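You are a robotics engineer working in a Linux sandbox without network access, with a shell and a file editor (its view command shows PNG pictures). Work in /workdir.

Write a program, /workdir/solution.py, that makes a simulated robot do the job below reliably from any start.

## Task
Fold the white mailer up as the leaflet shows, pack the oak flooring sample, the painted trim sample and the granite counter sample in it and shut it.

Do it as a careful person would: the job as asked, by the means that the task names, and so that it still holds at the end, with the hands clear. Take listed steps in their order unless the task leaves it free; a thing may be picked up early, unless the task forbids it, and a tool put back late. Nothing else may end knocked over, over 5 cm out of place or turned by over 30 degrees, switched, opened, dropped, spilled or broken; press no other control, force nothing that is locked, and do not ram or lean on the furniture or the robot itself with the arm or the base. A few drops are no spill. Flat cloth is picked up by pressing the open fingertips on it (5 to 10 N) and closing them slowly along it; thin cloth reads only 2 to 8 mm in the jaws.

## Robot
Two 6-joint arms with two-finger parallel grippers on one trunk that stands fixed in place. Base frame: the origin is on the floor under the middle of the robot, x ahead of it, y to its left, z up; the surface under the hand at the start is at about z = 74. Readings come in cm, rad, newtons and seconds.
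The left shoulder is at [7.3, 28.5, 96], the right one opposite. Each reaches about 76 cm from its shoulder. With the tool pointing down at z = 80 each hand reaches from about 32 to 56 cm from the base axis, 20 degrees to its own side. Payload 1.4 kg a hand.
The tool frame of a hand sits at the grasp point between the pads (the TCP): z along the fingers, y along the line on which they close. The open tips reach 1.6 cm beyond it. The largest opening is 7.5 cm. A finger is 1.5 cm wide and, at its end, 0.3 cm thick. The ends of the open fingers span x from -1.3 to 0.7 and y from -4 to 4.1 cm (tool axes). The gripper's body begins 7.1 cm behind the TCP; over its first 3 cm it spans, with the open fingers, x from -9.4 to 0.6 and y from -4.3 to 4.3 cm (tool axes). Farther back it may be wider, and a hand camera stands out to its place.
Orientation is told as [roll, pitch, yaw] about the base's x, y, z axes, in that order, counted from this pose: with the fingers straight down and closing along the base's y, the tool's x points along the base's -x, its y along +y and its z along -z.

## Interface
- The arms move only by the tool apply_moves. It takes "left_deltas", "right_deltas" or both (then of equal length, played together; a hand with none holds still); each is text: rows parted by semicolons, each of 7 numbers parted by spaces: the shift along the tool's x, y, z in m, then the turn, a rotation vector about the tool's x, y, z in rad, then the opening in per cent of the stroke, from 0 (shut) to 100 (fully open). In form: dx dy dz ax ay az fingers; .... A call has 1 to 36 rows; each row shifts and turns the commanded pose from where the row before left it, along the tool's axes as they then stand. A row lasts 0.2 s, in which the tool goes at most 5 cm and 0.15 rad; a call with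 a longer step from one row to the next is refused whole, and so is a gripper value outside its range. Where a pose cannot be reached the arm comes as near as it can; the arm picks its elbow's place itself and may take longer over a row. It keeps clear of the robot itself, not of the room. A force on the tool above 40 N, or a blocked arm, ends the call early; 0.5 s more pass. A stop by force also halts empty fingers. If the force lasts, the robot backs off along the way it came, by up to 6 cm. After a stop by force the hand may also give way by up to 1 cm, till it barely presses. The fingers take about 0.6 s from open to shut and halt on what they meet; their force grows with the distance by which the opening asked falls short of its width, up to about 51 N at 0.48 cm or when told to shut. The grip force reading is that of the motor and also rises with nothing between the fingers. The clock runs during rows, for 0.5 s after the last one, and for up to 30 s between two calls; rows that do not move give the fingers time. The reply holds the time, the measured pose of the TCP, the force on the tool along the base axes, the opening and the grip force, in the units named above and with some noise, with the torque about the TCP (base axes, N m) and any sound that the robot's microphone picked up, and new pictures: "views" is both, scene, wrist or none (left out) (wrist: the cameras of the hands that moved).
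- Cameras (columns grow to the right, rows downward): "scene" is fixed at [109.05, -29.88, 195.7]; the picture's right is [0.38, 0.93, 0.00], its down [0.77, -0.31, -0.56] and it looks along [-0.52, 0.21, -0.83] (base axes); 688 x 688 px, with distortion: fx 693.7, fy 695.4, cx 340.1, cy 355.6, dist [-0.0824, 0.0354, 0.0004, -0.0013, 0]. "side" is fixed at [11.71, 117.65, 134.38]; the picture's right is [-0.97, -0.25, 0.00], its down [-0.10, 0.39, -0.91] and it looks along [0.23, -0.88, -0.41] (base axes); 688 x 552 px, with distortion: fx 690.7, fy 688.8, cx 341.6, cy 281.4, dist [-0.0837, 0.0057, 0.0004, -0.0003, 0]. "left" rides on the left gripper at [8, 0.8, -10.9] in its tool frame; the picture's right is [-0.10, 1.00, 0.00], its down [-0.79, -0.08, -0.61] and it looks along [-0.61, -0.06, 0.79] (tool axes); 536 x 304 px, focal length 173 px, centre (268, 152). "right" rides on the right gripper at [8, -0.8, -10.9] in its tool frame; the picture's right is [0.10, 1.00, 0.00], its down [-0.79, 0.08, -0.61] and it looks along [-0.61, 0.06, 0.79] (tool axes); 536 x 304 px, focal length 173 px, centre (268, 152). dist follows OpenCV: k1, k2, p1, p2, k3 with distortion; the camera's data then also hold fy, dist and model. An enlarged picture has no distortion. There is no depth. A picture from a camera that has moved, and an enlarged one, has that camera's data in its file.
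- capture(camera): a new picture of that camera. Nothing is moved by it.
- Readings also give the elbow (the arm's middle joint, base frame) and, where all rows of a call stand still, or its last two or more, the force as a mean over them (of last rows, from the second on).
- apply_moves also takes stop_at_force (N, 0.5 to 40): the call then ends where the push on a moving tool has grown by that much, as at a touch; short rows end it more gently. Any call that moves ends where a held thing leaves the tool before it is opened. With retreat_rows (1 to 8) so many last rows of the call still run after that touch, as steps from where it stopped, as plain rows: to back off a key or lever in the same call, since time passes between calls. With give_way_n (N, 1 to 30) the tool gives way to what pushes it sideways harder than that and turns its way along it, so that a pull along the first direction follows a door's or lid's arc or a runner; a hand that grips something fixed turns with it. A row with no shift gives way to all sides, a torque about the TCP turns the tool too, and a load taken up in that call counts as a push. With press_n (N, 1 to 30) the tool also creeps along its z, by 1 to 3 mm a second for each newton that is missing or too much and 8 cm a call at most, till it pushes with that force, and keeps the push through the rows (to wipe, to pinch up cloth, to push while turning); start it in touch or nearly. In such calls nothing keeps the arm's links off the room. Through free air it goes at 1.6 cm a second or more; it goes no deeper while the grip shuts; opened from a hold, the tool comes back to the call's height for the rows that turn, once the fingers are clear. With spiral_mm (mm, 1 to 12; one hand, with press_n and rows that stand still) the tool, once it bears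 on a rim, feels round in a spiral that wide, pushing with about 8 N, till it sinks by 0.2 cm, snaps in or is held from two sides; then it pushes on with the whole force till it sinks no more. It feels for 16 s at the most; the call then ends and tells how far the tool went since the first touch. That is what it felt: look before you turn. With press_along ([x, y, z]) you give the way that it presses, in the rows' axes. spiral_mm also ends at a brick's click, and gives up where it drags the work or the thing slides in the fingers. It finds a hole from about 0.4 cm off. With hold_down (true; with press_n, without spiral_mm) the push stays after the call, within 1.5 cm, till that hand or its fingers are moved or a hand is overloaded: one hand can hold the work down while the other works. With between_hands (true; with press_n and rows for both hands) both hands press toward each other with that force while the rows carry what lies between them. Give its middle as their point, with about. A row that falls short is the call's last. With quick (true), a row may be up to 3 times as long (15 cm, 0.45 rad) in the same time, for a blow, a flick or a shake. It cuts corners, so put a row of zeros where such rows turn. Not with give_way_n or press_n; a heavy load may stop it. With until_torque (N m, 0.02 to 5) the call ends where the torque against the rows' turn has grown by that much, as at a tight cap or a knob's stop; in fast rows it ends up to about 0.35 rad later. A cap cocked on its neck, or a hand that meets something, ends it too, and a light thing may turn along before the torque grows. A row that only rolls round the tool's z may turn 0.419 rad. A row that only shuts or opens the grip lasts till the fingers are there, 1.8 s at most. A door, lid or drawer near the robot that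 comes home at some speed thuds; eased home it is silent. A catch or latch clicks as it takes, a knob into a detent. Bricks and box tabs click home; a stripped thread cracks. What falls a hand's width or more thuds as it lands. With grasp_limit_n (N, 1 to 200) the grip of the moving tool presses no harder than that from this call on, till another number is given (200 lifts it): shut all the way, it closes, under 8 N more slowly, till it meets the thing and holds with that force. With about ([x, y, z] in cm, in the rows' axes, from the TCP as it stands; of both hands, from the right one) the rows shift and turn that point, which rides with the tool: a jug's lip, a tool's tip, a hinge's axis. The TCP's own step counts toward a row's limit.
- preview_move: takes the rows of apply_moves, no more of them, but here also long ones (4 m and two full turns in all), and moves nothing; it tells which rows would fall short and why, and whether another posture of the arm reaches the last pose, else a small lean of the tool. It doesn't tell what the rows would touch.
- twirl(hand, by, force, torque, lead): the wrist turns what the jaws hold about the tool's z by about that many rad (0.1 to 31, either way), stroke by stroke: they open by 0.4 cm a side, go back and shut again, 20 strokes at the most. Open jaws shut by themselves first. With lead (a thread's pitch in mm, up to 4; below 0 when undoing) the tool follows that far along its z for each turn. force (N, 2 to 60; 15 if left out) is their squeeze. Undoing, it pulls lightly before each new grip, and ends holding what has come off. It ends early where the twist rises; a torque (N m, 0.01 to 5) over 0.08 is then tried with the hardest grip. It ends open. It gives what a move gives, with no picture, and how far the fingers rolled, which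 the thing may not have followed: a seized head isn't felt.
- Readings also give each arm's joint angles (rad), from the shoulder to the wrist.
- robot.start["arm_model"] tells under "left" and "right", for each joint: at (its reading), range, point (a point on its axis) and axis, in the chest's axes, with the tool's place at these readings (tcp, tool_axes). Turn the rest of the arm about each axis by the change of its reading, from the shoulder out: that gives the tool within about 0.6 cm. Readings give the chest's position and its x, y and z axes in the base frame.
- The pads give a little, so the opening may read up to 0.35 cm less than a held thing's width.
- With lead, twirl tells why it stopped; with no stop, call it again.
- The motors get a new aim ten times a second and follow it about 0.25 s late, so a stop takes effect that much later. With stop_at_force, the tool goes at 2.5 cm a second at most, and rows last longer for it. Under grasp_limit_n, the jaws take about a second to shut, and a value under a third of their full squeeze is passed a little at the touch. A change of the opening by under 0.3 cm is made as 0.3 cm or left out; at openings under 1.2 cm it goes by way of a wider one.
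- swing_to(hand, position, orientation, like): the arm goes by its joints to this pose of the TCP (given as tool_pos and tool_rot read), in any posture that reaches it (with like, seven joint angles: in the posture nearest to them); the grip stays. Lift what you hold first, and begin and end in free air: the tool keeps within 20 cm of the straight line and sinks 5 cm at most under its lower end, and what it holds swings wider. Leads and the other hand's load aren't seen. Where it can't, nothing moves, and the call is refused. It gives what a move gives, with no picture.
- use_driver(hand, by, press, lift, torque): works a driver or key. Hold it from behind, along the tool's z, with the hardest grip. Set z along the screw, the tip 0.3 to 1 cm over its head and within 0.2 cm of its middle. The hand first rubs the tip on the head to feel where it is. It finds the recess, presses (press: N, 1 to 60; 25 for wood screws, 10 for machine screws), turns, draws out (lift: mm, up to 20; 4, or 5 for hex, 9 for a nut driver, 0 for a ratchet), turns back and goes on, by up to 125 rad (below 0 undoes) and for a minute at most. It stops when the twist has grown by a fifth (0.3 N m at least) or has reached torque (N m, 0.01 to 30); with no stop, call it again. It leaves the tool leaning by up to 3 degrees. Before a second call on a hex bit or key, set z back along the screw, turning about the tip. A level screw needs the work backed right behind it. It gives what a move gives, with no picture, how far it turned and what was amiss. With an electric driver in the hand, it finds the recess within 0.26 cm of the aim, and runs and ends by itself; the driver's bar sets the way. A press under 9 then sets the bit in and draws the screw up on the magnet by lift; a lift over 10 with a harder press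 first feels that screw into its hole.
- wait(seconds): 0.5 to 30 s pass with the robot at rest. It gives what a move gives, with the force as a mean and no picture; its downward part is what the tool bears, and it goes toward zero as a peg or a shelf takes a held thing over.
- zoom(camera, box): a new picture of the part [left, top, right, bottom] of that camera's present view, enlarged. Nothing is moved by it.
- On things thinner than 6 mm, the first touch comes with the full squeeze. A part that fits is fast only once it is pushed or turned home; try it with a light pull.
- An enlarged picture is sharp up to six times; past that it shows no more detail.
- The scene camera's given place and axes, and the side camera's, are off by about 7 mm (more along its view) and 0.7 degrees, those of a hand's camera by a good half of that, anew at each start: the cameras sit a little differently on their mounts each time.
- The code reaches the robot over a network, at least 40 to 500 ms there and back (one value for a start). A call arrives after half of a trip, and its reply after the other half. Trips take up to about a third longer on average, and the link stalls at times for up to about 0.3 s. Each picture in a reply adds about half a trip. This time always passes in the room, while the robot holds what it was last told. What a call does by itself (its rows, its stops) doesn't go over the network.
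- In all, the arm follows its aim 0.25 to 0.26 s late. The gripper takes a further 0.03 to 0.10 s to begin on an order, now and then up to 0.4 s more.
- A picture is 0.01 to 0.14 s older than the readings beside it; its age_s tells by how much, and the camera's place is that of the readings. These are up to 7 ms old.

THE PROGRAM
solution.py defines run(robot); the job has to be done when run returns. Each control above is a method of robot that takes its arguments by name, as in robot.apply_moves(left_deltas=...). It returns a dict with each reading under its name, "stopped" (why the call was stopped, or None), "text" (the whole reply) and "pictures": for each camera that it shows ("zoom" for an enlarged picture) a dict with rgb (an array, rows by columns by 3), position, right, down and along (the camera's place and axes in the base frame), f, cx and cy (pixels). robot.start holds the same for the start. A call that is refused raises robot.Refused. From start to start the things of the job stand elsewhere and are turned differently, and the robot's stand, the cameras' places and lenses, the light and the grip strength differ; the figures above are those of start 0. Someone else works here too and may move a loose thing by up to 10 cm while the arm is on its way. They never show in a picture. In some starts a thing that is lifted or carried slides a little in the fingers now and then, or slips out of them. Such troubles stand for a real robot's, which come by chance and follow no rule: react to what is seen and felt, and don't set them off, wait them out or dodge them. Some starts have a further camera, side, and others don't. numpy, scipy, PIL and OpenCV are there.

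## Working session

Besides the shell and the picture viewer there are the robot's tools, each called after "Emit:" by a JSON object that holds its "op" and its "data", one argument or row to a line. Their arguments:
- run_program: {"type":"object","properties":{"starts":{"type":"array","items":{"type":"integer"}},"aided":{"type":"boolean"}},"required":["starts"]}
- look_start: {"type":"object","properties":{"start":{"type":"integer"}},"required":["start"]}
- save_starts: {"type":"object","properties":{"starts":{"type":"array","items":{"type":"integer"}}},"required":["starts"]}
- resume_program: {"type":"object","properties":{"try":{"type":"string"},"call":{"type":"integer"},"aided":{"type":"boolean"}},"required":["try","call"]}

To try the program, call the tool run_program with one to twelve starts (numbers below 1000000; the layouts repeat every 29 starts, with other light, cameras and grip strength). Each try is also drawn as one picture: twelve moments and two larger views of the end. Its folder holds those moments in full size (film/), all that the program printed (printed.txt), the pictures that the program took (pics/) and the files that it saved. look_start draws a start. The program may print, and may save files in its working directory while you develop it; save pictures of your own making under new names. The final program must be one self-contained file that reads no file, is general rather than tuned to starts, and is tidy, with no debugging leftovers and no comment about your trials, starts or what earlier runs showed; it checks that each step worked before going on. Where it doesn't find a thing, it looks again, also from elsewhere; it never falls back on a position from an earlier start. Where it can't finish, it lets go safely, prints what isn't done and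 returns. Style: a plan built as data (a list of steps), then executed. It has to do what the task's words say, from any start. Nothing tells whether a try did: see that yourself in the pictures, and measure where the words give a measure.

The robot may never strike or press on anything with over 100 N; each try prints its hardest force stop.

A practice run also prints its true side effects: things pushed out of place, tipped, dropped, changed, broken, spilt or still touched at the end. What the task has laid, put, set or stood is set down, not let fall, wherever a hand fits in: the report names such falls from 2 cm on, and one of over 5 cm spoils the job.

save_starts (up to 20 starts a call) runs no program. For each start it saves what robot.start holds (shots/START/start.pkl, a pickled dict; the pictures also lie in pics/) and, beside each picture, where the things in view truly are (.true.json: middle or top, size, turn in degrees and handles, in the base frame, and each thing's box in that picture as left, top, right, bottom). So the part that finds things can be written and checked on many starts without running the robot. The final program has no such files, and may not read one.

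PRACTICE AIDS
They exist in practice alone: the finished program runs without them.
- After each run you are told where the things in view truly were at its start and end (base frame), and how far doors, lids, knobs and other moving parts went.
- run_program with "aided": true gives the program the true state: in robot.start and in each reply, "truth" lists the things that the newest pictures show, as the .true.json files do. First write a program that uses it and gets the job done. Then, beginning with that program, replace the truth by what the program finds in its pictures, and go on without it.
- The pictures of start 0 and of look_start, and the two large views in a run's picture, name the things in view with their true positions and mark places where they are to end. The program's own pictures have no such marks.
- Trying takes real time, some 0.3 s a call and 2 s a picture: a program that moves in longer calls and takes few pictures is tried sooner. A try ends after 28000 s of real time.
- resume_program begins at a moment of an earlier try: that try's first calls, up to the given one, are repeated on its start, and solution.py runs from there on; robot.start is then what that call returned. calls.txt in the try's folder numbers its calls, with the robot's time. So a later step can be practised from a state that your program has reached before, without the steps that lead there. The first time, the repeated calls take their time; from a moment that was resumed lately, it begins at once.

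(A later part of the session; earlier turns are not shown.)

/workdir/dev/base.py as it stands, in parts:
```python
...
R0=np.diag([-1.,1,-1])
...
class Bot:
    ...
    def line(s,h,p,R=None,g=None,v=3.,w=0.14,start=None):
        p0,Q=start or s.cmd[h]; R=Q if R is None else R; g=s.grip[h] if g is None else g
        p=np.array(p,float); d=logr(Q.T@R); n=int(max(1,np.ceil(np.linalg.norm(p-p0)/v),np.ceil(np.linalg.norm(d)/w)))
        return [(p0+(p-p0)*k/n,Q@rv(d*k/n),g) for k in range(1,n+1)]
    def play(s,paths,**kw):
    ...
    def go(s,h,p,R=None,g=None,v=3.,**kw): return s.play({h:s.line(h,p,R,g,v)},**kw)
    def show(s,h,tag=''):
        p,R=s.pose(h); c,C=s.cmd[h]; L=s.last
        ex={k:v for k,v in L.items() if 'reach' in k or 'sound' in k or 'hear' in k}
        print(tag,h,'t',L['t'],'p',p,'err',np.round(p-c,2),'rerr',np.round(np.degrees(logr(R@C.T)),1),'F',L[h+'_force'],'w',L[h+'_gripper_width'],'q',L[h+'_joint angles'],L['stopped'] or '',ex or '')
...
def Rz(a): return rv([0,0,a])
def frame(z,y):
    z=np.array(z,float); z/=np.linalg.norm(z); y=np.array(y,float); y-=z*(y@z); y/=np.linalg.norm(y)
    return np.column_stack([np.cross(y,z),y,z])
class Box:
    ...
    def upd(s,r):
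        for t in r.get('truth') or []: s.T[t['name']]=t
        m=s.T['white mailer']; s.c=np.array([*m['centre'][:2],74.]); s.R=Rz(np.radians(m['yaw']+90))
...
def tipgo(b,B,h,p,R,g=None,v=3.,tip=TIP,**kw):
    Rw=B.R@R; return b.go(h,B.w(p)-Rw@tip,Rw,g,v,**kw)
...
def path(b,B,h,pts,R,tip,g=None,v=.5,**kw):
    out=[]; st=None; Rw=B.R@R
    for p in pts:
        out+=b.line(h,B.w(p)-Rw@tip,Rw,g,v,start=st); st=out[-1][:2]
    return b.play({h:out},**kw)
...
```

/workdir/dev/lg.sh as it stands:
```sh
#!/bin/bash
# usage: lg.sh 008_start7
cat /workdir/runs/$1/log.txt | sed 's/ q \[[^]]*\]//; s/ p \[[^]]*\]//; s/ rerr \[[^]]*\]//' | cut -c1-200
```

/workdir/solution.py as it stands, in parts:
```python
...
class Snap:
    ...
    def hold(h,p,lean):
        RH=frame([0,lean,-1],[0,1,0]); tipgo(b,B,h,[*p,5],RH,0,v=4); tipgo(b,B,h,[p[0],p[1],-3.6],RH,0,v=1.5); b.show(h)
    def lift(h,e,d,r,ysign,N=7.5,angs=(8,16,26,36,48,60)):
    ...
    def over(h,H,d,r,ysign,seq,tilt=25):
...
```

View /workdir/pics/m.png

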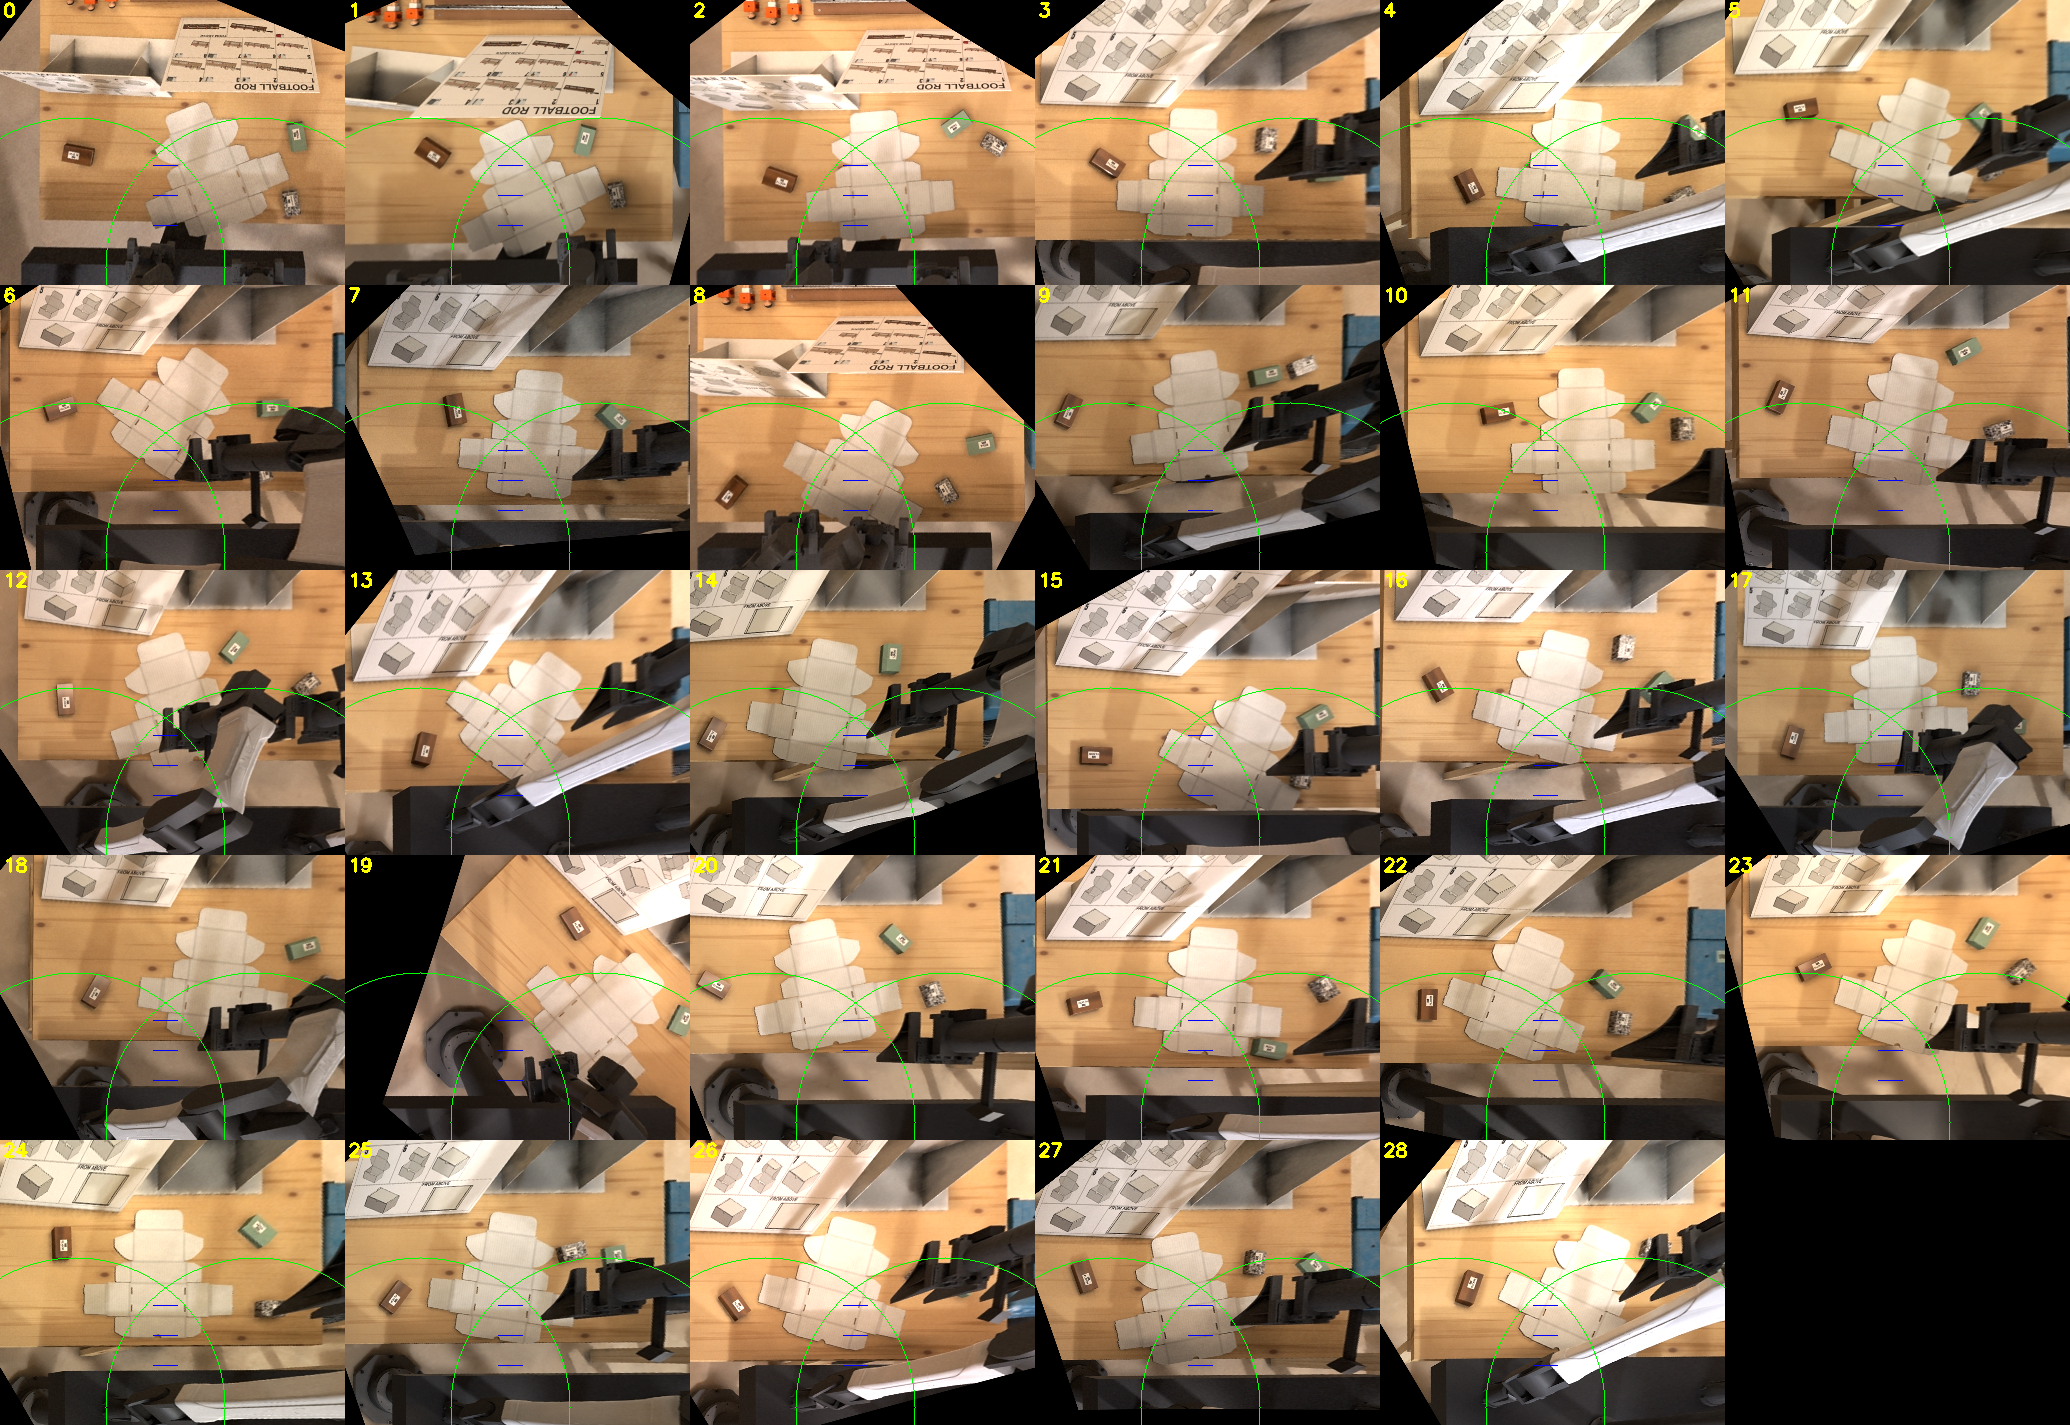

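```bash
cd /workdir; sed -n '/^def run/,$p' runs/009_start7/solution.py | head -75
```

```text
def run(robot):
    b=Bot(robot); B=Box(b); L,Rr='left','right'; snap=Snap(robot,B); rad=np.radians
    key=min({25:(39.4,3.9),7:(36.2,-7.3),24:(41,3.7),3:(29.7,3.5),10:(38.4,-13.7)}.items(),key=lambda kv:np.linalg.norm(B.c[:2]-kv[1]))[0]
    Z=np.array([0,0,1.])
    def hold(h,p,lean):
        RH=frame([0,lean,-1],[0,1,0]); tipgo(b,B,h,[*p,5],RH,0,v=4); tipgo(b,B,h,[p[0],p[1],-3.6],RH,0,v=1.5); b.show(h)
    def lift(h,e,d,r,ysign,N=7.5,angs=(8,16,26,36,48,60)):
        e=np.array([*e,0.]); d=np.array([*d,0.]); t=rad(10)
        R=frame(d*np.sin(t)-Z*np.cos(t),-d*ysign); tip=np.array([-.3,3.75*ysign,1.6])
        tipgo(b,B,h,e-2*d+4*Z,R,100,v=4,tip=tip)
        path(b,B,h,[e-2*d-.4*Z,e+(N/2.7+.8)*d-.3*Z],R,tip,v=.9); e=tipof(b,B,h,tip); b.show(h,e); pts=[]
        for a in angs:
            a=rad(a); u=-d*np.cos(a)+Z*np.sin(a); w=d*np.sin(a)+Z*np.cos(a); F=-N*u+min(N/3,a*8)*w
            pts.append(e+d*r+r*u+d*((F@d)/2.7+.5)+Z*(F[2]/7+.5))
        path(b,B,h,pts,R,tip,v=.5); p=tipof(b,B,h,tip); b.show(h,p); snap('lifted',e+d*r,12)
        path(b,B,h,[p-d*1+3*Z],R,tip,v=1.5); snap('rel',e+d*r,12)
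        return e+d*r
    def over(h,H,d,r,ysign,seq,tilt=25):
        d=np.array([*d,0.]); t=rad(tilt); R=frame(d*np.sin(t)-Z*np.cos(t),-d*ysign); tip=np.array([-.3,-.3*ysign,1.6])
        P=lambda a,rr=r:H+rr*(-d*np.cos(rad(a))+Z*np.sin(rad(a)))
        tipgo(b,B,h,H-d*(r+3.5)+Z*8,R,0,tip=tip); path(b,B,h,[H-d*(r+3.5)+Z*1,P(12)],R,tip,v=2); cur=12
        for a,back,wait in seq:
            path(b,B,h,[P(x) for x in np.arange(cur,a,15)[1:]]+[P(a)],R,tip,v=1.5)
            if wait: robot.wait(seconds=wait)
            b.show(h,tipof(b,B,h,tip)); snap('at %d'%a,H,12)
            path(b,B,h,[P(x) for x in np.arange(min(a,170),back,-20)[1:]]+[P(back)],R,tip,v=2); snap('back %d'%back,H,12); cur=back
        path(b,B,h,[P(back)+8*Z-2*d],R,tip,v=2); snap('free',H,12)
    if key==7:
        hold(Rr,(0,-6),.25); H=lift(L,(8.4,13.85),(0,-1),4.85,1)
        over(L,H,(0,-1),3.6,1,[(125,30,0),(155,40,0),(195,50,0),(195,50,5)])
    if key==24:
        hold(L,(2,8),-.45); H=lift(Rr,(-12.46,-4),(1,0),7.05,1,N=9)
        over(Rr,H,(1,0),5,1,[(100,20,0),(140,35,0),(190,50,0)],tilt=15)
    if key==25:
        hold(Rr,(0,-3),.25); H=lift(L,(0,23.8),(0,-1),7,1)
        over(L,H,(0,-1),5,1,[(140,30,0),(190,40,0)])
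        over(L,H+[0,-7.5,0],(0,-1),8,1,[(60,12,0)])
    if key in(3,10):
        rng=np.random.default_rng(key); out=[]; pics=[]
        def view(h):
            r=robot.capture(camera=h); pics.append((h,r['pictures'][h],b.last[h+'_joint angles'],b.pose(h),b.last[h+'_gripper_width']))
        def sweep(h,n,f):
            for i in range(n):
                p,R=f(); p0,Q=b.cmd[h]; st=np.array([p0[0],p0[1],p0[2]])
                pth=b.line(h,st,R,v=50,w=.5); k=len(pth); pth+=[(st+(p-st)*(.35+.65*j/(35-k)),R,b.grip[h]) for j in range(36-k)]
                try: r=robot.preview_move(**{h+'_deltas':b.rows(h,pth)}); out.append((h,pth,r['text'],{a:b.pose(a) for a in(L,Rr)},dict(b.grip)))
                except robot.Refused as e: print('ref',e)
        rr=lambda s:rot_of([rng.uniform(-.5,.5),rng.uniform(-.6,.2),rng.uniform(-1,1.9)*s])
        if key==3:
            b.play({L:b.line(L,[35,45,92],R0,v=4),Rr:b.line(Rr,[36,-16,84],R0,v=4)})
            sweep(Rr,50,lambda:(np.array([5,rng.uniform(-25,8),rng.uniform(76,88)]),rr(1)))
            for p,rpy in(([34,8,80],[-.3,0,0]),([34,5,80],[-.3,0,-1.2])):
                b.play({L:b.line(L,p,rot_of(rpy),0,v=4),Rr:b.line(Rr,[34,-20,82],R0,v=4)})
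                sweep(Rr,30,lambda:(np.array([34+rng.uniform(-8,8),8,rng.uniform(77,86)]),rr(1)))
            pickle.dump(out,open('prev.pkl','wb')); print(out[0][2]); print(out[-1][2])
        else:
            b.play({L:b.line(L,[30,35,92],R0,v=4)})
            for h,s in((Rr,-1),(L,1)):
                for P,rpy,g in(((0,0,15),(0,0,0),100),((0,4*s,8),(0,0,0),100),((0,20*s,3),(-.2*s,0,0),100),((8,12*s,3),(-.2*s,0,0),100),((8,12*s,3),(-.6*s,-.3,0),0),((-10,4*s,4),(0,-.2,-1.5*s),100),((0,4*s,2),(-.3*s,0,0),0),((12,4*s,10),(0,-.4,0),40)):
                    tipgo(b,B,h,P,rot_of(rpy),g,v=4); view(h)
                b.go(h,[30,35*s,92],R0,100,v=4)
            pickle.dump(pics,open('pics.pkl','wb'))
```

```bash
cd /workdir; cat dev/base.py > solution.py; sed -n '/^def run/,/    if key==7:/p' runs/009_start7/solution.py | sed '$d' | sed 's/key=min({.*}.items()/key=min({7:(36.2,-7.3),4:(31.4,-7.4),2:(28.7,-6.6),10:(38.4,-13.7),3:(29.7,3.5)}.items()/' >> solution.py; cat >> solution.py <<'E'
    if key in(7,4,2,3):
        hold(Rr,(0,-6),.25); H=lift(L,(8.4,13.85),(0,-1),4.85,1)
    if key==7: over(L,H,(0,-1),3.6,1,[(97,25,0),(97,25,4),(97,30,12),(97,35,28)])
    if key==4:
        over(L,H,(0,-1),3.6,1,[(195,60,2),(195,70,8),(195,70,20)])
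        for i in range(2): robot.wait(seconds=10); snap('rest',H,12)
    if key==3: over(L,H,(0,-1),3.6,1,[(150,45,0),(150,45,0),(150,45,0),(150,45,0),(150,50,15)])
    if key==2:
        over(L,H,(0,-1),3.6,1,[(195,50,2)])
        R=frame([0,-.1,-1],[0,1,0]); tip=np.array([-.3,.3,1.6]); d=np.array([0,-1.,0]); P=lambda a,rr=3.8:H+rr*(-d*np.cos(rad(a))+Z*np.sin(rad(a)))
        tipgo(b,B,L,H+4*d+9*Z,R,0,tip=tip); cur=125; path(b,B,L,[P(cur)],R,tip,v=2)
        for a in(60,25,-12):
            path(b,B,L,[P(x) for x in np.arange(cur,a,-15)[1:]]+[P(a)],R,tip,v=1.5); b.show(L); snap('rev at %d'%a,H,12)
            path(b,B,L,[P(x) for x in np.arange(a,cur,20)[1:]]+[P(cur)],R,tip,v=2.5); snap('rev rel',H,12)
        path(b,B,L,[P(cur)+6*Z],R,tip,v=3); robot.wait(seconds=5); snap('free',H,12)
    if key==10:
        b.go(L,[30,32,92],R0,v=5)
        RH=frame([0,0,-1],[0,1,0]); tipgo(b,B,Rr,[0,0,4],RH,100,v=4); tipgo(b,B,Rr,[0,0,-1.2],RH,100,v=1.5); b.show(Rr); snap('down')
        p,R=b.cmd[Rr]
        b.go(Rr,p+[0,8,0],v=1); b.show(Rr); snap('moved 8')
        b.go(Rr,p+[0,8,0],Rz(.6)@R); b.show(Rr); snap('turned 34')
        b.go(Rr,p+[-5,14,-1],R,v=1.5); b.show(Rr); r=snap('back, -5,+14'); B.upd(r)
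        b.go(Rr,b.cmd[Rr][0]+[0,0,8],R,0,v=3); B.upd(snap('up'))
        RP=frame([0,.3,-1],[0,1,0]); tipgo(b,B,Rr,[-10.5,-6,4],RP,0,v=4); hold(L,(0,7),-.4)
        for z in(-1.5,-3.5):
            tipgo(b,B,Rr,[-10.5,-6,z],RP,0,v=1); b.show(Rr); snap('down %.1f'%z,(-8,0,0)); tipgo(b,B,Rr,[-10.5,-6,2],RP,0,v=2); snap('rel',(-8,0,0))
        b.play({h:b.line(h,b.cmd[h][0]+[0,0,10]) for h in(L,Rr)})
E
python -c "import ast;ast.parse(open('solution.py').read())"
```

```text
(no output)
```

Emit:
{"op": "run_program", "data": {
  "starts": [7,4,2,3,10],
  "aided": true
}}

```text
start 7: the program ran to its end; ended at 76 s after 31 calls; force stops 0; side effects: sample box is still touched; picture: runs/010_start7/film.png
truly, at the start (base frame, cm): white mailer middle [36.2, -7.3, 74.1], turned -95.0 degrees; oak flooring sample middle [52.5, 18.7, 74.8], turned -169.0 degrees; white mailer inside top [36.6, -7.4, 74.3], turned -95.0 degrees; painted trim sample middle [49.7, -33.7, 74.8], turned -134.0 degrees; granite counter sample middle [33.1, -37.6, 74.8], turned 133.0 degrees; white mailer left front ear middle [28.5, 4.8, 74.1], turned to -0.0 degrees (shut 90.0, open 0.0); white mailer front wall middle [27.3, -6.5, 74.1], turned to 0.0 degrees (shut 90.0, open 0.0); white mailer left outer wall middle [37.4, 5.5, 74.1], turned to -0.0 degrees (shut 90.0, open 0.0); white mailer right inner wall middle [34.3, -27.9, 74.1], turned to 0.0 degrees (shut 90.0, open 0.0); white mailer left wall top middle [37.8, 9.4, 74.1], turned to 0.0 degrees (shut 90.0, open 0.0); white mailer right wall top middle [34.6, -24.0, 74.1], turned to 0.0 degrees (shut 90.0, open 0.0); white mailer right outer wall middle [35.0, -20.2, 74.1], turned to -0.0 degrees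 (shut 90.0, open 0.0); white mailer left inner wall middle [38.2, 13.2, 74.1], turned to 0.0 degrees (shut 90.0, open 0.0); white mailer right back ear middle [43.9, -19.5, 74.1], turned to 0.0 degrees (shut 90.0, open 0.0); white mailer right front ear middle [26.4, -17.8, 74.1], turned to -0.0 degrees (shut 90.0, open 0.0); white mailer left back ear middle [46.1, 3.2, 74.1], turned to 0.0 degrees (shut 90.0, open 0.0)
truly, at the end (base frame, cm): white mailer middle [36.3, -7.2, 74.1], turned -96.0 degrees; oak flooring sample middle [52.5, 18.7, 74.8], turned -169.0 degrees; white mailer inside top [36.7, -7.3, 74.3], turned -96.0 degrees; painted trim sample middle [49.7, -33.7, 74.8], turned -134.0 degrees; granite counter sample middle [33.1, -37.6, 74.8], turned 133.0 degrees; white mailer right outer wall middle [35.0, -20.1, 74.1], turned to 0.0 degrees (shut 90.0, open 0.0); white mailer left back ear middle [46.0, 2.3, 76.1], turned to 54.0 degrees (shut 90.0, open 0.0); white mailer right front ear middle [26.4, -17.7, 74.1], turned to 0.0 degrees (shut 90.0, open 0.0); white mailer right back ear middle [43.9, -19.4, 74.1], turned to 0.0 degrees (shut 90.0, open 0.0); white mailer right wall top middle [34.6, -23.9, 74.2], turned to -0.0 degrees (shut 90.0, open 0.0); white mailer front wall middle [27.4, -6.4, 74.1], turned to 0.0 degrees (shut 90.0, open 0.0); white mailer back wall middle [45.2, -8.1, 74.1], turned to 0.0 degrees (shut 90.0, open 0.0); white mailer left outer wall middle [37.5, 5.6, 74.1], turned to -0.0 degrees (shut 90.0, open 0.0); white mailer left wall top middle [37.9, 9.5, 74.1], turned to -0.0 degrees (shut 90.0, open 0.0); white mailer right inner wall middle [34.3, -27.8, 74.2], turned to -0.0 degrees (shut 90.0, open 0.0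); white mailer left inner wall middle [38.3, 13.3, 74.1], turned to 0.0 degrees (shut 90.0, open 0.0)
truly, parts that move: white mailer left front ear turns from 90 (shut) to 0 (open) degrees: -0 at the start, -0 to -0 on the way, -0 at the end; white mailer front wall turns from 90 (shut) to 0 (open) degrees: 0 at the start, 0 to 0 on the way, 0 at the end; white mailer left outer wall turns from 90 (shut) to 0 (open) degrees: -0 at the start, -0 to -0 on the way, -0 at the end; white mailer right inner wall turns from 90 (shut) to 0 (open) degrees: 0 at the start, 0 to 0 on the way, -0 at the end; white mailer left wall top turns from 90 (shut) to 0 (open) degrees: 0 at the start, 0 to 0 on the way, -0 at the end; white mailer right wall top turns from 90 (shut) to 0 (open) degrees: 0 at the start, 0 to 0 on the way, -0 at the end; white mailer right outer wall turns from 90 (shut) to 0 (open) degrees: -0 at the start, -0 to -0 on the way, 0 at the end; white mailer left inner wall turns from 90 (shut) to 0 (open) degrees: 0 at the start, 0 to 0 on the way, 0 at the end

start 4: the program ran to its end; ended at 85 s after 31 calls; force stops 0; side effects: sample box is still touched; picture: runs/010_start4/film.png
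truly, at the start (base frame, cm): white mailer middle [31.4, -7.4, 74.1], turned -97.0 degrees; oak flooring sample middle [32.7, 26.5, 74.8], turned -154.0 degrees; white mailer inside top [31.8, -7.4, 74.3], turned -97.0 degrees; painted trim sample middle [50.1, -46.2, 74.8], turned -136.0 degrees; granite counter sample middle [27.5, -42.5, 74.8], turned 122.0 degrees; white mailer left front ear middle [24.0, 5.0, 74.1], turned to -0.0 degrees (shut 90.0, open 0.0); white mailer front wall middle [22.5, -6.3, 74.1], turned to 0.0 degrees (shut 90.0, open 0.0); white mailer left outer wall middle [32.9, 5.4, 74.1], turned to -0.0 degrees (shut 90.0, open 0.0); white mailer left wall top middle [33.4, 9.3, 74.1], turned to 0.0 degrees (shut 90.0, open 0.0); white mailer left back ear middle [41.5, 2.9, 74.1], turned to 0.0 degrees (shut 90.0, open 0.0); white mailer back wall middle [40.3, -8.5, 74.1], turned to -0.0 degrees (shut 90.0, open 0.0); white mailer left inner wall middle [33.9, 13.1, 74.1], turned to 0.0 degrees (shut 90.0, open 0.0); white mailer right front ear middle [21.3, -17.7, 74.1], turned to -0.0 degrees (shut 90.0, open 0.0); white mailer right outer wall middle [29.9, -20.2, 74.1], turned to -0.0 degrees (shut 90.0, open 0.0); white mailer right inner wall middle [28.9, -27.9, 74.1], turned to 0.0 degrees (shut 90.0, open 0.0); white mailer right wall top middle [29.4, -24.1, 74.1], turned to 0.0 degrees (shut 90.0, open 0.0)
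truly, at the end (base frame, cm): white mailer middle [31.4, -7.2, 74.1], turned -97.0 degrees; oak flooring sample middle [32.7, 26.5, 74.8], turned -154.0 degrees; white mailer inside top [31.8, -7.3, 74.3], turned -97.0 degrees; painted trim sample middle [50.1, -46.2, 74.8], turned -136.0 degrees; granite counter sample middle [27.5, -42.5, 74.8], turned 122.0 degrees; white mailer right outer wall middle [29.9, -20.1, 74.1], turned to 0.0 degrees (shut 90.0, open 0.0); white mailer right back ear middle [38.8, -19.6, 74.2], turned to 0.0 degrees (shut 90.0, open 0.0); white mailer right wall top middle [29.4, -23.9, 74.2], turned to -0.0 degrees (shut 90.0, open 0.0); white mailer right front ear middle [21.3, -17.5, 74.2], turned to 0.0 degrees (shut 90.0, open 0.0); white mailer back wall middle [40.3, -8.3, 74.1], turned to 0.0 degrees (shut 90.0, open 0.0); white mailer front wall middle [22.6, -6.2, 74.2], turned to 0.0 degrees (shut 90.0, open 0.0); white mailer left back ear middle [41.2, 0.0, 76.5], turned to 103.7 degrees (shut 90.0, open 0.0); white mailer right inner wall middle [28.9, -27.7, 74.2], turned to -0.0 degrees (shut 90.0, open 0.0); white mailer left outer wall middle [33.0, 5.6, 74.1], turned to -0.0 degrees (shut 90.0, open 0.0); white mailer left wall top middle [33.5, 9.4, 74.2], turned to -0.0 degrees (shut 90.0, open 0.0); white mailer left lid wing middle [50.3, 1.4, 74.2], turned to 0.0 degrees (shut 90.0, open 0.0)
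truly, parts that move: white mailer left front ear turns from 90 (shut) to 0 (open) degrees: -0 at the start, -0 to -0 on the way, -0 at the end; white mailer front wall turns from 90 (shut) to 0 (open) degrees: 0 at the start, 0 to 0 on the way, 0 at the end; white mailer left outer wall turns from 90 (shut) to 0 (open) degrees: -0 at the start, -0 to -0 on the way, -0 at the end; white mailer left wall top turns from 90 (shut) to 0 (open) degrees: 0 at the start, 0 to 0 on the way, -0 at the end; white mailer left back ear turns from 90 (shut) to 0 (open) degrees: 0 at the start, 0 to 172 on the way, 103.7 at the end; white mailer back wall turns from 90 (shut) to 0 (open) degrees: -0 at the start, -0 to -0 on the way, 0 at the end; white mailer left inner wall turns from 90 (shut) to 0 (open) degrees: 0 at the start, 0 to 0 on the way, 0 at the end; white mailer right front ear turns from 90 (shut) to 0 (open) degrees: -0 at the start, -0 to -0 on the way, 0 at the end

start 2: the program ran to its end; ended at 62 s after 34 calls; force stops 0; side effects: sample box is still touched; picture: runs/010_start2/film.png
truly, at the start (base frame, cm): white mailer middle [28.7, -6.6, 74.1], turned -86.0 degrees; oak flooring sample middle [36.5, 26.0, 74.8], turned -110.0 degrees; white mailer inside top [29.1, -6.6, 74.3], turned -86.0 degrees; painted trim sample middle [53.7, -32.1, 74.8], turned 125.0 degrees; granite counter sample middle [46.9, -44.0, 74.8], turned -121.0 degrees; white mailer left outer wall middle [27.8, 6.3, 74.1], turned to -0.0 degrees (shut 90.0, open 0.0); white mailer left front ear middle [19.1, 4.2, 74.1], turned to -0.0 degrees (shut 90.0, open 0.0); white mailer left wall top middle [27.5, 10.2, 74.1], turned to 0.0 degrees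 (shut 90.0, open 0.0); white mailer left back ear middle [36.7, 5.4, 74.1], turned to 0.0 degrees (shut 90.0, open 0.0); white mailer front wall middle [19.8, -7.2, 74.1], turned to 0.0 degrees (shut 90.0, open 0.0); white mailer left inner wall middle [27.3, 14.0, 74.1], turned to 0.0 degrees (shut 90.0, open 0.0); white mailer back wall middle [37.6, -6.0, 74.1], turned to -0.0 degrees (shut 90.0, open 0.0); white mailer left lid wing middle [45.6, 5.4, 74.1], turned to 0.0 degrees (shut 90.0, open 0.0); white mailer right inner wall middle [30.1, -27.2, 74.1], turned to 0.0 degrees (shut 90.0, open 0.0); white mailer right wall top middle [29.8, -23.3, 74.1], turned to 0.0 degrees (shut 90.0, open 0.0); white mailer lid middle [46.4, -5.4, 74.1], turned to -0.0 degrees (shut 90.0, open 0.0)
truly, at the end (base frame, cm): white mailer middle [28.7, -6.5, 74.1], turned -86.0 degrees; oak flooring sample middle [36.5, 26.0, 74.8], turned -110.0 degrees; white mailer inside top [29.1, -6.5, 74.3], turned -86.0 degrees; painted trim sample middle [53.7, -32.1, 74.8], turned 125.0 degrees; granite counter sample middle [46.9, -44.0, 74.8], turned -121.0 degrees; white mailer right outer wall middle [29.5, -19.4, 74.1], turned to 0.0 degrees (shut 90.0, open 0.0); white mailer right front ear middle [20.7, -18.4, 74.2], turned to 0.0 degrees (shut 90.0, open 0.0); white mailer right back ear middle [38.2, -17.3, 74.2], turned to 0.0 degrees (shut 90.0, open 0.0); white mailer left back ear middle [36.7, 5.2, 75.3], turned to 28.9 degrees (shut 90.0, open 0.0); white mailer right wall top middle [29.8, -23.2, 74.2], turned to -0.0 degrees (shut 90.0, open 0.0); white mailer front wall middle [19.8, -7.1, 74.1], turned to 0.0 degrees (shut 90.0, open 0.0); white mailer back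 wall middle [37.6, -5.9, 74.1], turned to -0.0 degrees (shut 90.0, open 0.0); white mailer right inner wall middle [30.1, -27.0, 74.2], turned to -0.0 degrees (shut 90.0, open 0.0); white mailer left outer wall middle [27.8, 6.4, 74.1], turned to -0.0 degrees (shut 90.0, open 0.0); white mailer left lid wing middle [45.6, 5.5, 74.2], turned to -0.0 degrees (shut 90.0, open 0.0); white mailer lid middle [46.4, -5.3, 74.2], turned to 0.0 degrees (shut 90.0, open 0.0)
truly, parts that move: white mailer left outer wall turns from 90 (shut) to 0 (open) degrees: -0 at the start, -0 to -0 on the way, -0 at the end; white mailer left front ear turns from 90 (shut) to 0 (open) degrees: -0 at the start, -0 to -0 on the way, -0 at the end; white mailer left wall top turns from 90 (shut) to 0 (open) degrees: 0 at the start, 0 to 0 on the way, -0 at the end; white mailer left back ear turns from 90 (shut) to 0 (open) degrees: 0 at the start, 0 to 172 on the way, 28.9 at the end; white mailer front wall turns from 90 (shut) to 0 (open) degrees: 0 at the start, 0 to 0 on the way, 0 at the end; white mailer left inner wall turns from 90 (shut) to 0 (open) degrees: 0 at the start, 0 to 0 on the way, 0 at the end; white mailer back wall turns from 90 (shut) to 0 (open) degrees: -0 at the start, -0 to -0 on the way, -0 at the end; white mailer left lid wing turns from 90 (shut) to 0 (open) degrees: 0 at the start, 0 to 0 on the way, -0 at the end

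start 3: the program ran to its end; ended at 60 s after 33 calls; force stops 0; side effects: sample box is still touched; picture: runs/010_start3/film.png
truly, at the start (base frame, cm): white mailer middle [29.7, 3.5, 74.1], turned -92.0 degrees; oak flooring sample middle [41.1, 31.3, 74.8], turned -123.0 degrees; white mailer inside top [30.1, 3.4, 74.3], turned -92.0 degrees; painted trim sample middle [37.7, -40.0, 74.8], turned -87.0 degrees; granite counter sample middle [48.5, -20.7, 74.8], turned 174.0 degrees; white mailer right inner wall middle [28.8, -17.1, 74.1], turned to 0.0 degrees (shut 90.0, open 0.0); white mailer right wall top middle [29.0, -13.3, 74.1], turned to 0.0 degrees (shut 90.0, open 0.0); white mailer right back ear middle [38.0, -8.3, 74.1], turned to 0.0 degrees (shut 90.0, open 0.0); white mailer right outer wall middle [29.2, -9.4, 74.1], turned to -0.0 degrees (shut 90.0, open 0.0); white mailer left outer wall middle [30.2, 16.4, 74.1], turned to -0.0 degrees (shut 90.0, open 0.0); white mailer left back ear middle [39.0, 14.5, 74.1], turned to 0.0 degrees (shut 90.0, open 0.0); white mailer left wall top middle [30.4, 20.2, 74.1], turned to 0.0 degrees (shut 90.0, open 0.0); white mailer right lid wing middle [46.9, -8.1, 74.1], turned to 0.0 degrees (shut 90.0, open 0.0); white mailer left front ear middle [21.4, 15.2, 74.1], turned to -0.0 degrees (shut 90.0, open 0.0); white mailer back wall middle [38.6, 3.1, 74.1], turned to -0.0 degrees (shut 90.0, open 0.0); white mailer left inner wall middle [30.5, 24.1, 74.1], turned to 0.0 degrees (shut 90.0, open 0.0)
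truly, at the end (base frame, cm): white mailer middle [29.7, 3.6, 74.1], turned -92.0 degrees; oak flooring sample middle [41.1, 31.3, 74.8], turned -123.0 degrees; white mailer inside top [30.1, 3.5, 74.3], turned -92.0 degrees; painted trim sample middle [37.7, -40.0, 74.8], turned -87.0 degrees; granite counter sample middle [48.5, -20.7, 74.8], turned 174.0 degrees; white mailer right outer wall middle [29.2, -9.3, 74.1], turned to 0.0 degrees (shut 90.0, open 0.0); white mailer right back ear middle [38.0, -8.2, 74.1], turned to 0.0 degrees (shut 90.0, open 0.0); white mailer right wall top middle [29.0, -13.2, 74.2], turned to -0.0 degrees (shut 90.0, open 0.0); white mailer right front ear middle [20.4, -7.5, 74.1], turned to 0.0 degrees (shut 90.0, open 0.0); white mailer left back ear middle [38.9, 12.1, 76.6], turned to 92.5 degrees (shut 90.0, open 0.0); white mailer back wall middle [38.7, 3.2, 74.1], turned to 0.0 degrees (shut 90.0, open 0.0); white mailer front wall middle [20.8, 3.9, 74.2], turned to 0.0 degrees (shut 90.0, open 0.0); white mailer right inner wall middle [28.8, -17.0, 74.2], turned to -0.0 degrees (shut 90.0, open 0.0); white mailer left outer wall middle [30.2, 16.4, 74.1], turned to -0.0 degrees (shut 90.0, open 0.0); white mailer left wall top middle [30.4, 20.3, 74.2], turned to -0.0 degrees (shut 90.0, open 0.0); white mailer left inner wall middle [30.6, 24.1, 74.2], turned to 0.0 degrees (shut 90.0, open 0.0)
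truly, parts that move: white mailer right inner wall turns from 90 (shut) to 0 (open) degrees: 0 at the start, 0 to 0 on the way, -0 at the end; white mailer right wall top turns from 90 (shut) to 0 (open) degrees: 0 at the start, 0 to 0 on the way, -0 at the end; white mailer right back ear turns from 90 (shut) to 0 (open) degrees: 0 at the start, 0 to 0 on the way, 0 at the end; white mailer right outer wall turns from 90 (shut) to 0 (open) degrees: -0 at the start, -0 to -0 on the way, 0 at the end; white mailer left outer wall turns from 90 (shut) to 0 (open) degrees: -0 at the start, -0 to -0 on the way, -0 at the end; white mailer left back ear turns from 90 (shut) to 0 (open) degrees: 0 at the start, 0 to 154.4 on the way, 92.5 at the end; white mailer left wall top turns from 90 (shut) to 0 (open) degrees: 0 at the start, 0 to 0 on the way, -0 at the end; white mailer right lid wing turns from 90 (shut) to 0 (open) degrees: 0 at the start, 0 to 0 on the way, 0 at the end

start 10: the program ran to its end; ended at 28 s after 24 calls; force stops 0; side effects: none; picture: runs/010_start10/film.png
truly, at the start (base frame, cm): white mailer middle [38.4, -13.7, 74.1], turned -88.0 degrees; oak flooring sample middle [52.5, 15.6, 74.8], turned -79.0 degrees; white mailer inside top [38.8, -13.7, 74.3], turned -88.0 degrees; painted trim sample middle [54.6, -34.8, 74.8], turned -42.0 degrees; granite counter sample middle [47.5, -46.1, 74.8], turned 2.0 degrees; white mailer left front ear middle [29.3, -2.6, 74.1], turned to -0.0 degrees (shut 90.0, open 0.0); white mailer right inner wall middle [39.0, -34.3, 74.1], turned to 0.0 degrees (shut 90.0, open 0.0); white mailer right wall top middle [38.9, -30.5, 74.1], turned to 0.0 degrees (shut 90.0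, open 0.0); white mailer right front ear middle [30.0, -25.3, 74.1], turned to -0.0 degrees (shut 90.0, open 0.0); white mailer left wall top middle [37.9, 3.1, 74.1], turned to 0.0 degrees (shut 90.0, open 0.0); white mailer right outer wall middle [38.8, -26.6, 74.1], turned to -0.0 degrees (shut 90.0, open 0.0); white mailer left outer wall middle [38.0, -0.8, 74.1], turned to -0.0 degrees (shut 90.0, open 0.0); white mailer left inner wall middle [37.8, 6.9, 74.1], turned to 0.0 degrees (shut 90.0, open 0.0); white mailer front wall middle [29.5, -14.0, 74.1], turned to 0.0 degrees (shut 90.0, open 0.0); white mailer right back ear middle [47.6, -24.8, 74.1], turned to 0.0 degrees (shut 90.0, open 0.0); white mailer left back ear middle [46.9, -2.0, 74.1], turned to 0.0 degrees (shut 90.0, open 0.0)
truly, at the end (base frame, cm): white mailer middle [35.5, -3.6, 74.1], turned -95.0 degrees; oak flooring sample middle [52.5, 15.6, 74.8], turned -79.0 degrees; white mailer inside top [35.9, -3.6, 74.3], turned -95.0 degrees; painted trim sample middle [54.6, -34.8, 74.8], turned -42.0 degrees; granite counter sample middle [47.5, -46.1, 74.8], turned 2.0 degrees; white mailer left outer wall middle [36.5, 9.3, 74.2], turned to 0.0 degrees (shut 90.0, open 0.0); white mailer left front ear middle [27.6, 8.5, 74.2], turned to 0.0 degrees (shut 90.0, open 0.0); white mailer left wall top middle [36.8, 13.2, 74.2], turned to -0.0 degrees (shut 90.0, open 0.0); white mailer left back ear middle [45.2, 7.1, 74.2], turned to 0.0 degrees (shut 90.0, open 0.0); white mailer right front ear middle [25.8, -14.2, 74.2], turned to 0.0 degrees (shut 90.0, open 0.0); white mailer front wall middle [26.6, -2.9, 74.2], turned to 0.0 degrees (shut 90.0, open 0.0); white mailer back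 wall middle [44.4, -4.3, 74.1], turned to -0.0 degrees (shut 90.0, open 0.0); white mailer left inner wall middle [37.1, 17.0, 74.2], turned to 0.0 degrees (shut 90.0, open 0.0); white mailer right outer wall middle [34.5, -16.4, 74.2], turned to 0.0 degrees (shut 90.0, open 0.0); white mailer right wall top middle [34.2, -20.3, 74.2], turned to -0.0 degrees (shut 90.0, open 0.0); white mailer left lid wing middle [54.0, 5.8, 74.2], turned to 0.0 degrees (shut 90.0, open 0.0)
truly, parts that move: white mailer left front ear turns from 90 (shut) to 0 (open) degrees: -0 at the start, -0 to -0 on the way, 0 at the end; white mailer right inner wall turns from 90 (shut) to 0 (open) degrees: 0 at the start, 0 to 0 on the way, 0 at the end; white mailer right wall top turns from 90 (shut) to 0 (open) degrees: 0 at the start, 0 to 0 on the way, -0 at the end; white mailer right front ear turns from 90 (shut) to 0 (open) degrees: -0 at the start, -0 to -0 on the way, 0 at the end; white mailer left wall top turns from 90 (shut) to 0 (open) degrees: 0 at the start, 0 to 0 on the way, -0 at the end; white mailer right outer wall turns from 90 (shut) to 0 (open) degrees: -0 at the start, -0 to -0 on the way, 0 at the end; white mailer left outer wall turns from 90 (shut) to 0 (open) degrees: -0 at the start, -0 to -0 on the way, 0 at the end; white mailer left inner wall turns from 90 (shut) to 0 (open) degrees: 0 at the start, 0 to 0 on the way, 0 at the end
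```

```bash
cd /workdir; for s in 7 4 3 2 10; do echo == $s; bash dev/lg.sh 010_start$s; done
```

```text
== 7
 right t 3.5 err [ 0.27 -0.13  3.67] F [-2.1, -5.4, 23.7] w 0.0  
[ 8.45 12.95  0.03] left t 8.3 err [0.32 2.52 0.09] F [-3.2, 7.7, 2.6] w 7.5  
[8.6  9.71 4.8 ] left t 11.7 err [0.33 1.73 0.61] F [-4.4, 4.9, 3.1] w 7.5  
  ANG 0 lifted [36.2, -7.3, 74.1] -95.0 0 {'Lback ear': 70}
  ANG 1 rel [36.2, -7.3, 74.1] -95.0 0 {'Lback ear': 32}
[8.3  8.51 3.45] left t 17.9 err [-0.06  0.83 -0.14] F [-7.3, 5.4, 0.3] w 0.0  
  ANG 2 at 97 [36.2, -7.3, 74.1] -95.0 0 {'Lback ear': 86}
  ANG 3 back 25 [36.2, -7.3, 74.1] -95.0 0 {'Lback ear': 48}
[8.39 8.41 3.49] left t 21.0 err [ 0.01  0.72 -0.1 ] F [-5.3, 3.8, 0.6] w 0.0  
  ANG 4 at 97 [36.2, -7.3, 74.1] -95.0 0 {'Lback ear': 88}
  ANG 5 back 25 [36.2, -7.3, 74.1] -95.0 0 {'Lback ear': 49}
[8.44 8.23 3.61] left t 28.6 err [0.04 0.55 0.02] F [-2.8, 3.0, -2.4] w 0.0  
  ANG 6 at 97 [36.2, -7.3, 74.1] -95.0 0 {'Lback ear': 92}
  ANG 7 back 30 [36.2, -7.3, 74.1] -95.0 0 {'Lback ear': 53}
[8.45 8.24 3.55] left t 44.3 err [ 0.05  0.55 -0.04] F [3.4, 0.5, -0.6] w 0.0  
  ANG 8 at 97 [36.3, -7.2, 74.1] -96.0 0 {'Lback ear': 93}
  ANG 9 back 35 [36.3, -7.2, 74.1] -96.0 0 {'Lback ear': 55}
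  ANG 10 free [36.3, -7.2, 74.1] -96.0 0 {'Lback ear': 54}
== 4
 right t 3.9 err [-0.06 -0.16  3.38] F [-4.7, -9.7, 33.6] w 0.0  
[ 8.48 14.33  0.3 ] left t 8.6 err [0.57 3.77 0.18] F [-3.5, 11.3, 3.0] w 7.5  
[ 8.52 12.52  4.38] left t 12.0 err [ 0.42  3.05 -0.27] F [1.5, 4.3, 3.3] w 7.5  
  ANG 0 lifted [31.4, -7.4, 74.1] -97.0 0 {'Lback ear': 54}
  ANG 1 rel [31.4, -7.4, 74.1] -97.0 0 {'Lback ear': 26}
[8.54 5.83 0.63] left t 19.7 err [ 0.04 -0.17  1.26] F [0.2, 1.0, 4.5] w 0.0  
  ANG 2 at 195 [31.4, -7.4, 74.1] -97.0 0 {'Lback ear': 172}
  ANG 3 back 60 [31.4, -7.4, 74.1] -97.0 0 {'Lback ear': 98}
[8.68 5.82 0.61] left t 26.8 err [ 0.17 -0.19  1.23] F [-1.0, 2.8, 4.4] w 0.0  
  ANG 4 at 195 [31.4, -7.3, 74.1] -97.0 0 {'Lback ear': 172}
  ANG 5 back 70 [31.4, -7.3, 74.1] -97.0 0 {'Lback ear': 104}
[8.57 5.63 0.62] left t 39.7 err [ 0.04 -0.36  1.24] F [-3.3, 2.9, 5.4] w 0.0  
  ANG 6 at 195 [31.4, -7.3, 74.1] -97.0 0 {'Lback ear': 172}
  ANG 7 back 70 [31.4, -7.3, 74.1] -97.0 0 {'Lback ear': 104}
  ANG 8 free [31.4, -7.3, 74.1] -97.0 0 {'Lback ear': 104}
  ANG 9 rest [31.4, -7.3, 74.1] -97.0 0 {'Lback ear': 104}
  ANG 10 rest [31.4, -7.2, 74.1] -97.0 0 {'Lback ear': 104}
== 3
 right t 3.8 err [ 0.15 -0.02  4.05] F [-2.9, -11.6, 28.1] w 0.0  
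[ 8.28 13.32 -0.02] left t 8.6 err [-0.    2.84 -0.07] F [-1.1, 7.9, 1.0] w 7.49  
[ 8.27 11.38  4.1 ] left t 12.1 err [ 0.09  2.94 -0.24] F [-1.3, 4.7, 2.8] w 7.49  
  ANG 0 lifted [29.7, 3.5, 74.1] -92.0 0 {'Lback ear': 54}
  ANG 1 rel [29.7, 3.5, 74.1] -92.0 0 {'Lback ear': 27}
[8.17 5.89 1.88] left t 20.3 err [-0.1   0.52  0.12] F [-1.7, 1.6, 0.9] w 0.0  
  ANG 2 at 150 [29.7, 3.5, 74.1] -92.0 0 {'Lback ear': 154}
  ANG 3 back 45 [29.7, 3.5, 74.1] -92.0 0 {'Lback ear': 81}
[8.19 5.77 1.98] left t 25.1 err [-0.08  0.41  0.21] F [-5.2, 2.3, 2.0] w 0.0  
  ANG 4 at 150 [29.7, 3.5, 74.1] -92.0 0 {'Lback ear': 153}
  ANG 5 back 45 [29.7, 3.5, 74.1] -92.0 0 {'Lback ear': 84}
[8.09 5.83 1.99] left t 29.9 err [-0.17  0.48  0.22] F [-1.4, 1.8, 1.8] w 0.0  
  ANG 6 at 150 [29.7, 3.5, 74.1] -92.0 0 {'Lback ear': 152}
  ANG 7 back 45 [29.7, 3.5, 74.1] -92.0 0 {'Lback ear': 86}
[8.18 5.7  1.95] left t 34.6 err [-0.09  0.35  0.18] F [0.2, 1.2, 1.4] w 0.0  
  ANG 8 at 150 [29.7, 3.5, 74.1] -92.0 0 {'Lback ear': 154}
  ANG 9 back 45 [29.7, 3.5, 74.1] -92.0 0 {'Lback ear': 88}
[8.07 5.65 2.  ] left t 39.4 err [-0.2   0.3   0.23] F [-2.9, 0.9, 1.7] w 0.0  
  ANG 10 at 150 [29.7, 3.6, 74.1] -92.0 0 {'Lback ear': 154}
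  ANG 11 back 50 [29.7, 3.6, 74.1] -92.0 0 {'Lback ear': 92}
  ANG 12 free [29.7, 3.6, 74.1] -92.0 0 {'Lback ear': 92}
== 2
 right t 4.4 err [-0.11 -0.23  3.5 ] F [-3.5, -11.0, 34.6] w 0.0  
[ 8.17 14.17  0.18] left t 9.9 err [-0.45  3.61  0.01] F [-1.3, 8.4, 2.7] w 7.49  
[ 8.21 12.48  4.05] left t 13.7 err [-0.18  3.18 -0.51] F [-2.9, 7.6, 3.7] w 7.49  
  ANG 0 lifted [28.7, -6.6, 74.1] -86.0 0 {'Lback ear': 51}
  ANG 1 rel [28.7, -6.6, 74.1] -86.0 0 {'Lback ear': 23}
[8.1  5.8  0.63] left t 24.1 err [-0.06 -0.03  1.38] F [-1.2, 4.3, 8.1] w 0.0  
  ANG 2 at 195 [28.7, -6.6, 74.1] -86.0 0 {'Lback ear': 172}
  ANG 3 back 50 [28.7, -6.5, 74.1] -86.0 0 {'Lback ear': 100}
  ANG 4 free [28.7, -6.5, 74.1] -86.0 0 {'Lback ear': 100}
 left t 38.9 err [-0.14 -0.08 -0.11] F [-1.3, -0.2, 0.8] w 0.0  
  ANG 5 rev at 60 [28.7, -6.5, 74.1] -86.0 0 {'Lback ear': 64}
  ANG 6 rev rel [28.7, -6.5, 74.1] -86.0 0 {'Lback ear': 80}
 left t 44.3 err [ 0.07 -0.24  0.25] F [0.1, -1.1, 1.2] w 0.0  
  ANG 7 rev at 25 [28.7, -6.5, 74.1] -86.0 0 {'Lback ear': 33}
  ANG 8 rev rel [28.7, -6.5, 74.1] -86.0 0 {'Lback ear': 63}
 left t 50.5 err [-0.01 -0.2   0.83] F [-1.3, 1.1, 5.4] w 0.0  
  ANG 9 rev at -12 [28.7, -6.5, 74.1] -86.0 0 {}
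  ANG 10 rev rel [28.7, -6.5, 74.1] -86.0 0 {'Lback ear': 29}
  ANG 11 free [28.7, -6.5, 74.1] -86.0 0 {'Lback ear': 29}
== 10
 right t 5.9 err [0.19 0.2  1.39] F [-1.8, -0.9, 7.2] w 7.49  
  ANG 0 down [38.4, -13.7, 74.1] -88.0 0 {}
 right t 8.6 err [ 0.25 -0.88  1.66] F [-2.5, -3.6, 6.0] w 7.49  
  ANG 1 moved 8 [38.3, -8.3, 74.1] -91.0 0 {}
 right t 10.6 err [1.71 0.25 1.68] F [2.5, -0.3, 6.7] w 7.49  
  ANG 2 turned 34 [38.0, -8.1, 74.1] -91.0 0 {}
 right t 12.9 err [ 2.15 -1.12  2.88] F [6.1, -1.4, 9.7] w 7.46  
  ANG 3 back, -5,+14 [35.5, -3.5, 74.1] -95.0 0 {}
  ANG 4 up [35.4, -3.5, 74.2] -95.0 0 {}
 left t 20.8 err [ 0.29 -0.1   3.74] F [-3.0, 8.2, 17.8] w 0.0  
!! right row 4 (row 4: the arm would meet the robot's body; short by 0.6 cm and 0.0 rad)
 right t 22.3 err [0. 0. 0.] F [-0.2, 0.2, 0.4] w 0.0  {'right hand out of reach, approached as far as the arm can': "row 4 (row 4: the arm would meet the robot's body; short by 0.6 cm and 0.0 rad)"}
  ANG 5 down -1.5 [35.5, -3.6, 74.1] -95.0 0 {}
  ANG 6 rel [35.5, -3.6, 74.1] -95.0 0 {}
!! right row 2 (row 2: the arm would meet the robot's body; short by 0.7 cm and 0.0 rad)
 right t 25.1 err [0. 0. 0.] F [0.2, 0.3, 0.9] w 0.0  {'right hand out of reach, approached as far as the arm can': "row 2 (row 2: the arm would meet the robot's body; short by 0.7 cm and 0.0 rad)"}
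  ANG 7 down -3.5 [35.5, -3.6, 74.1] -95.0 0 {}
  ANG 8 rel [35.5, -3.6, 74.1] -95.0 0 {}
```

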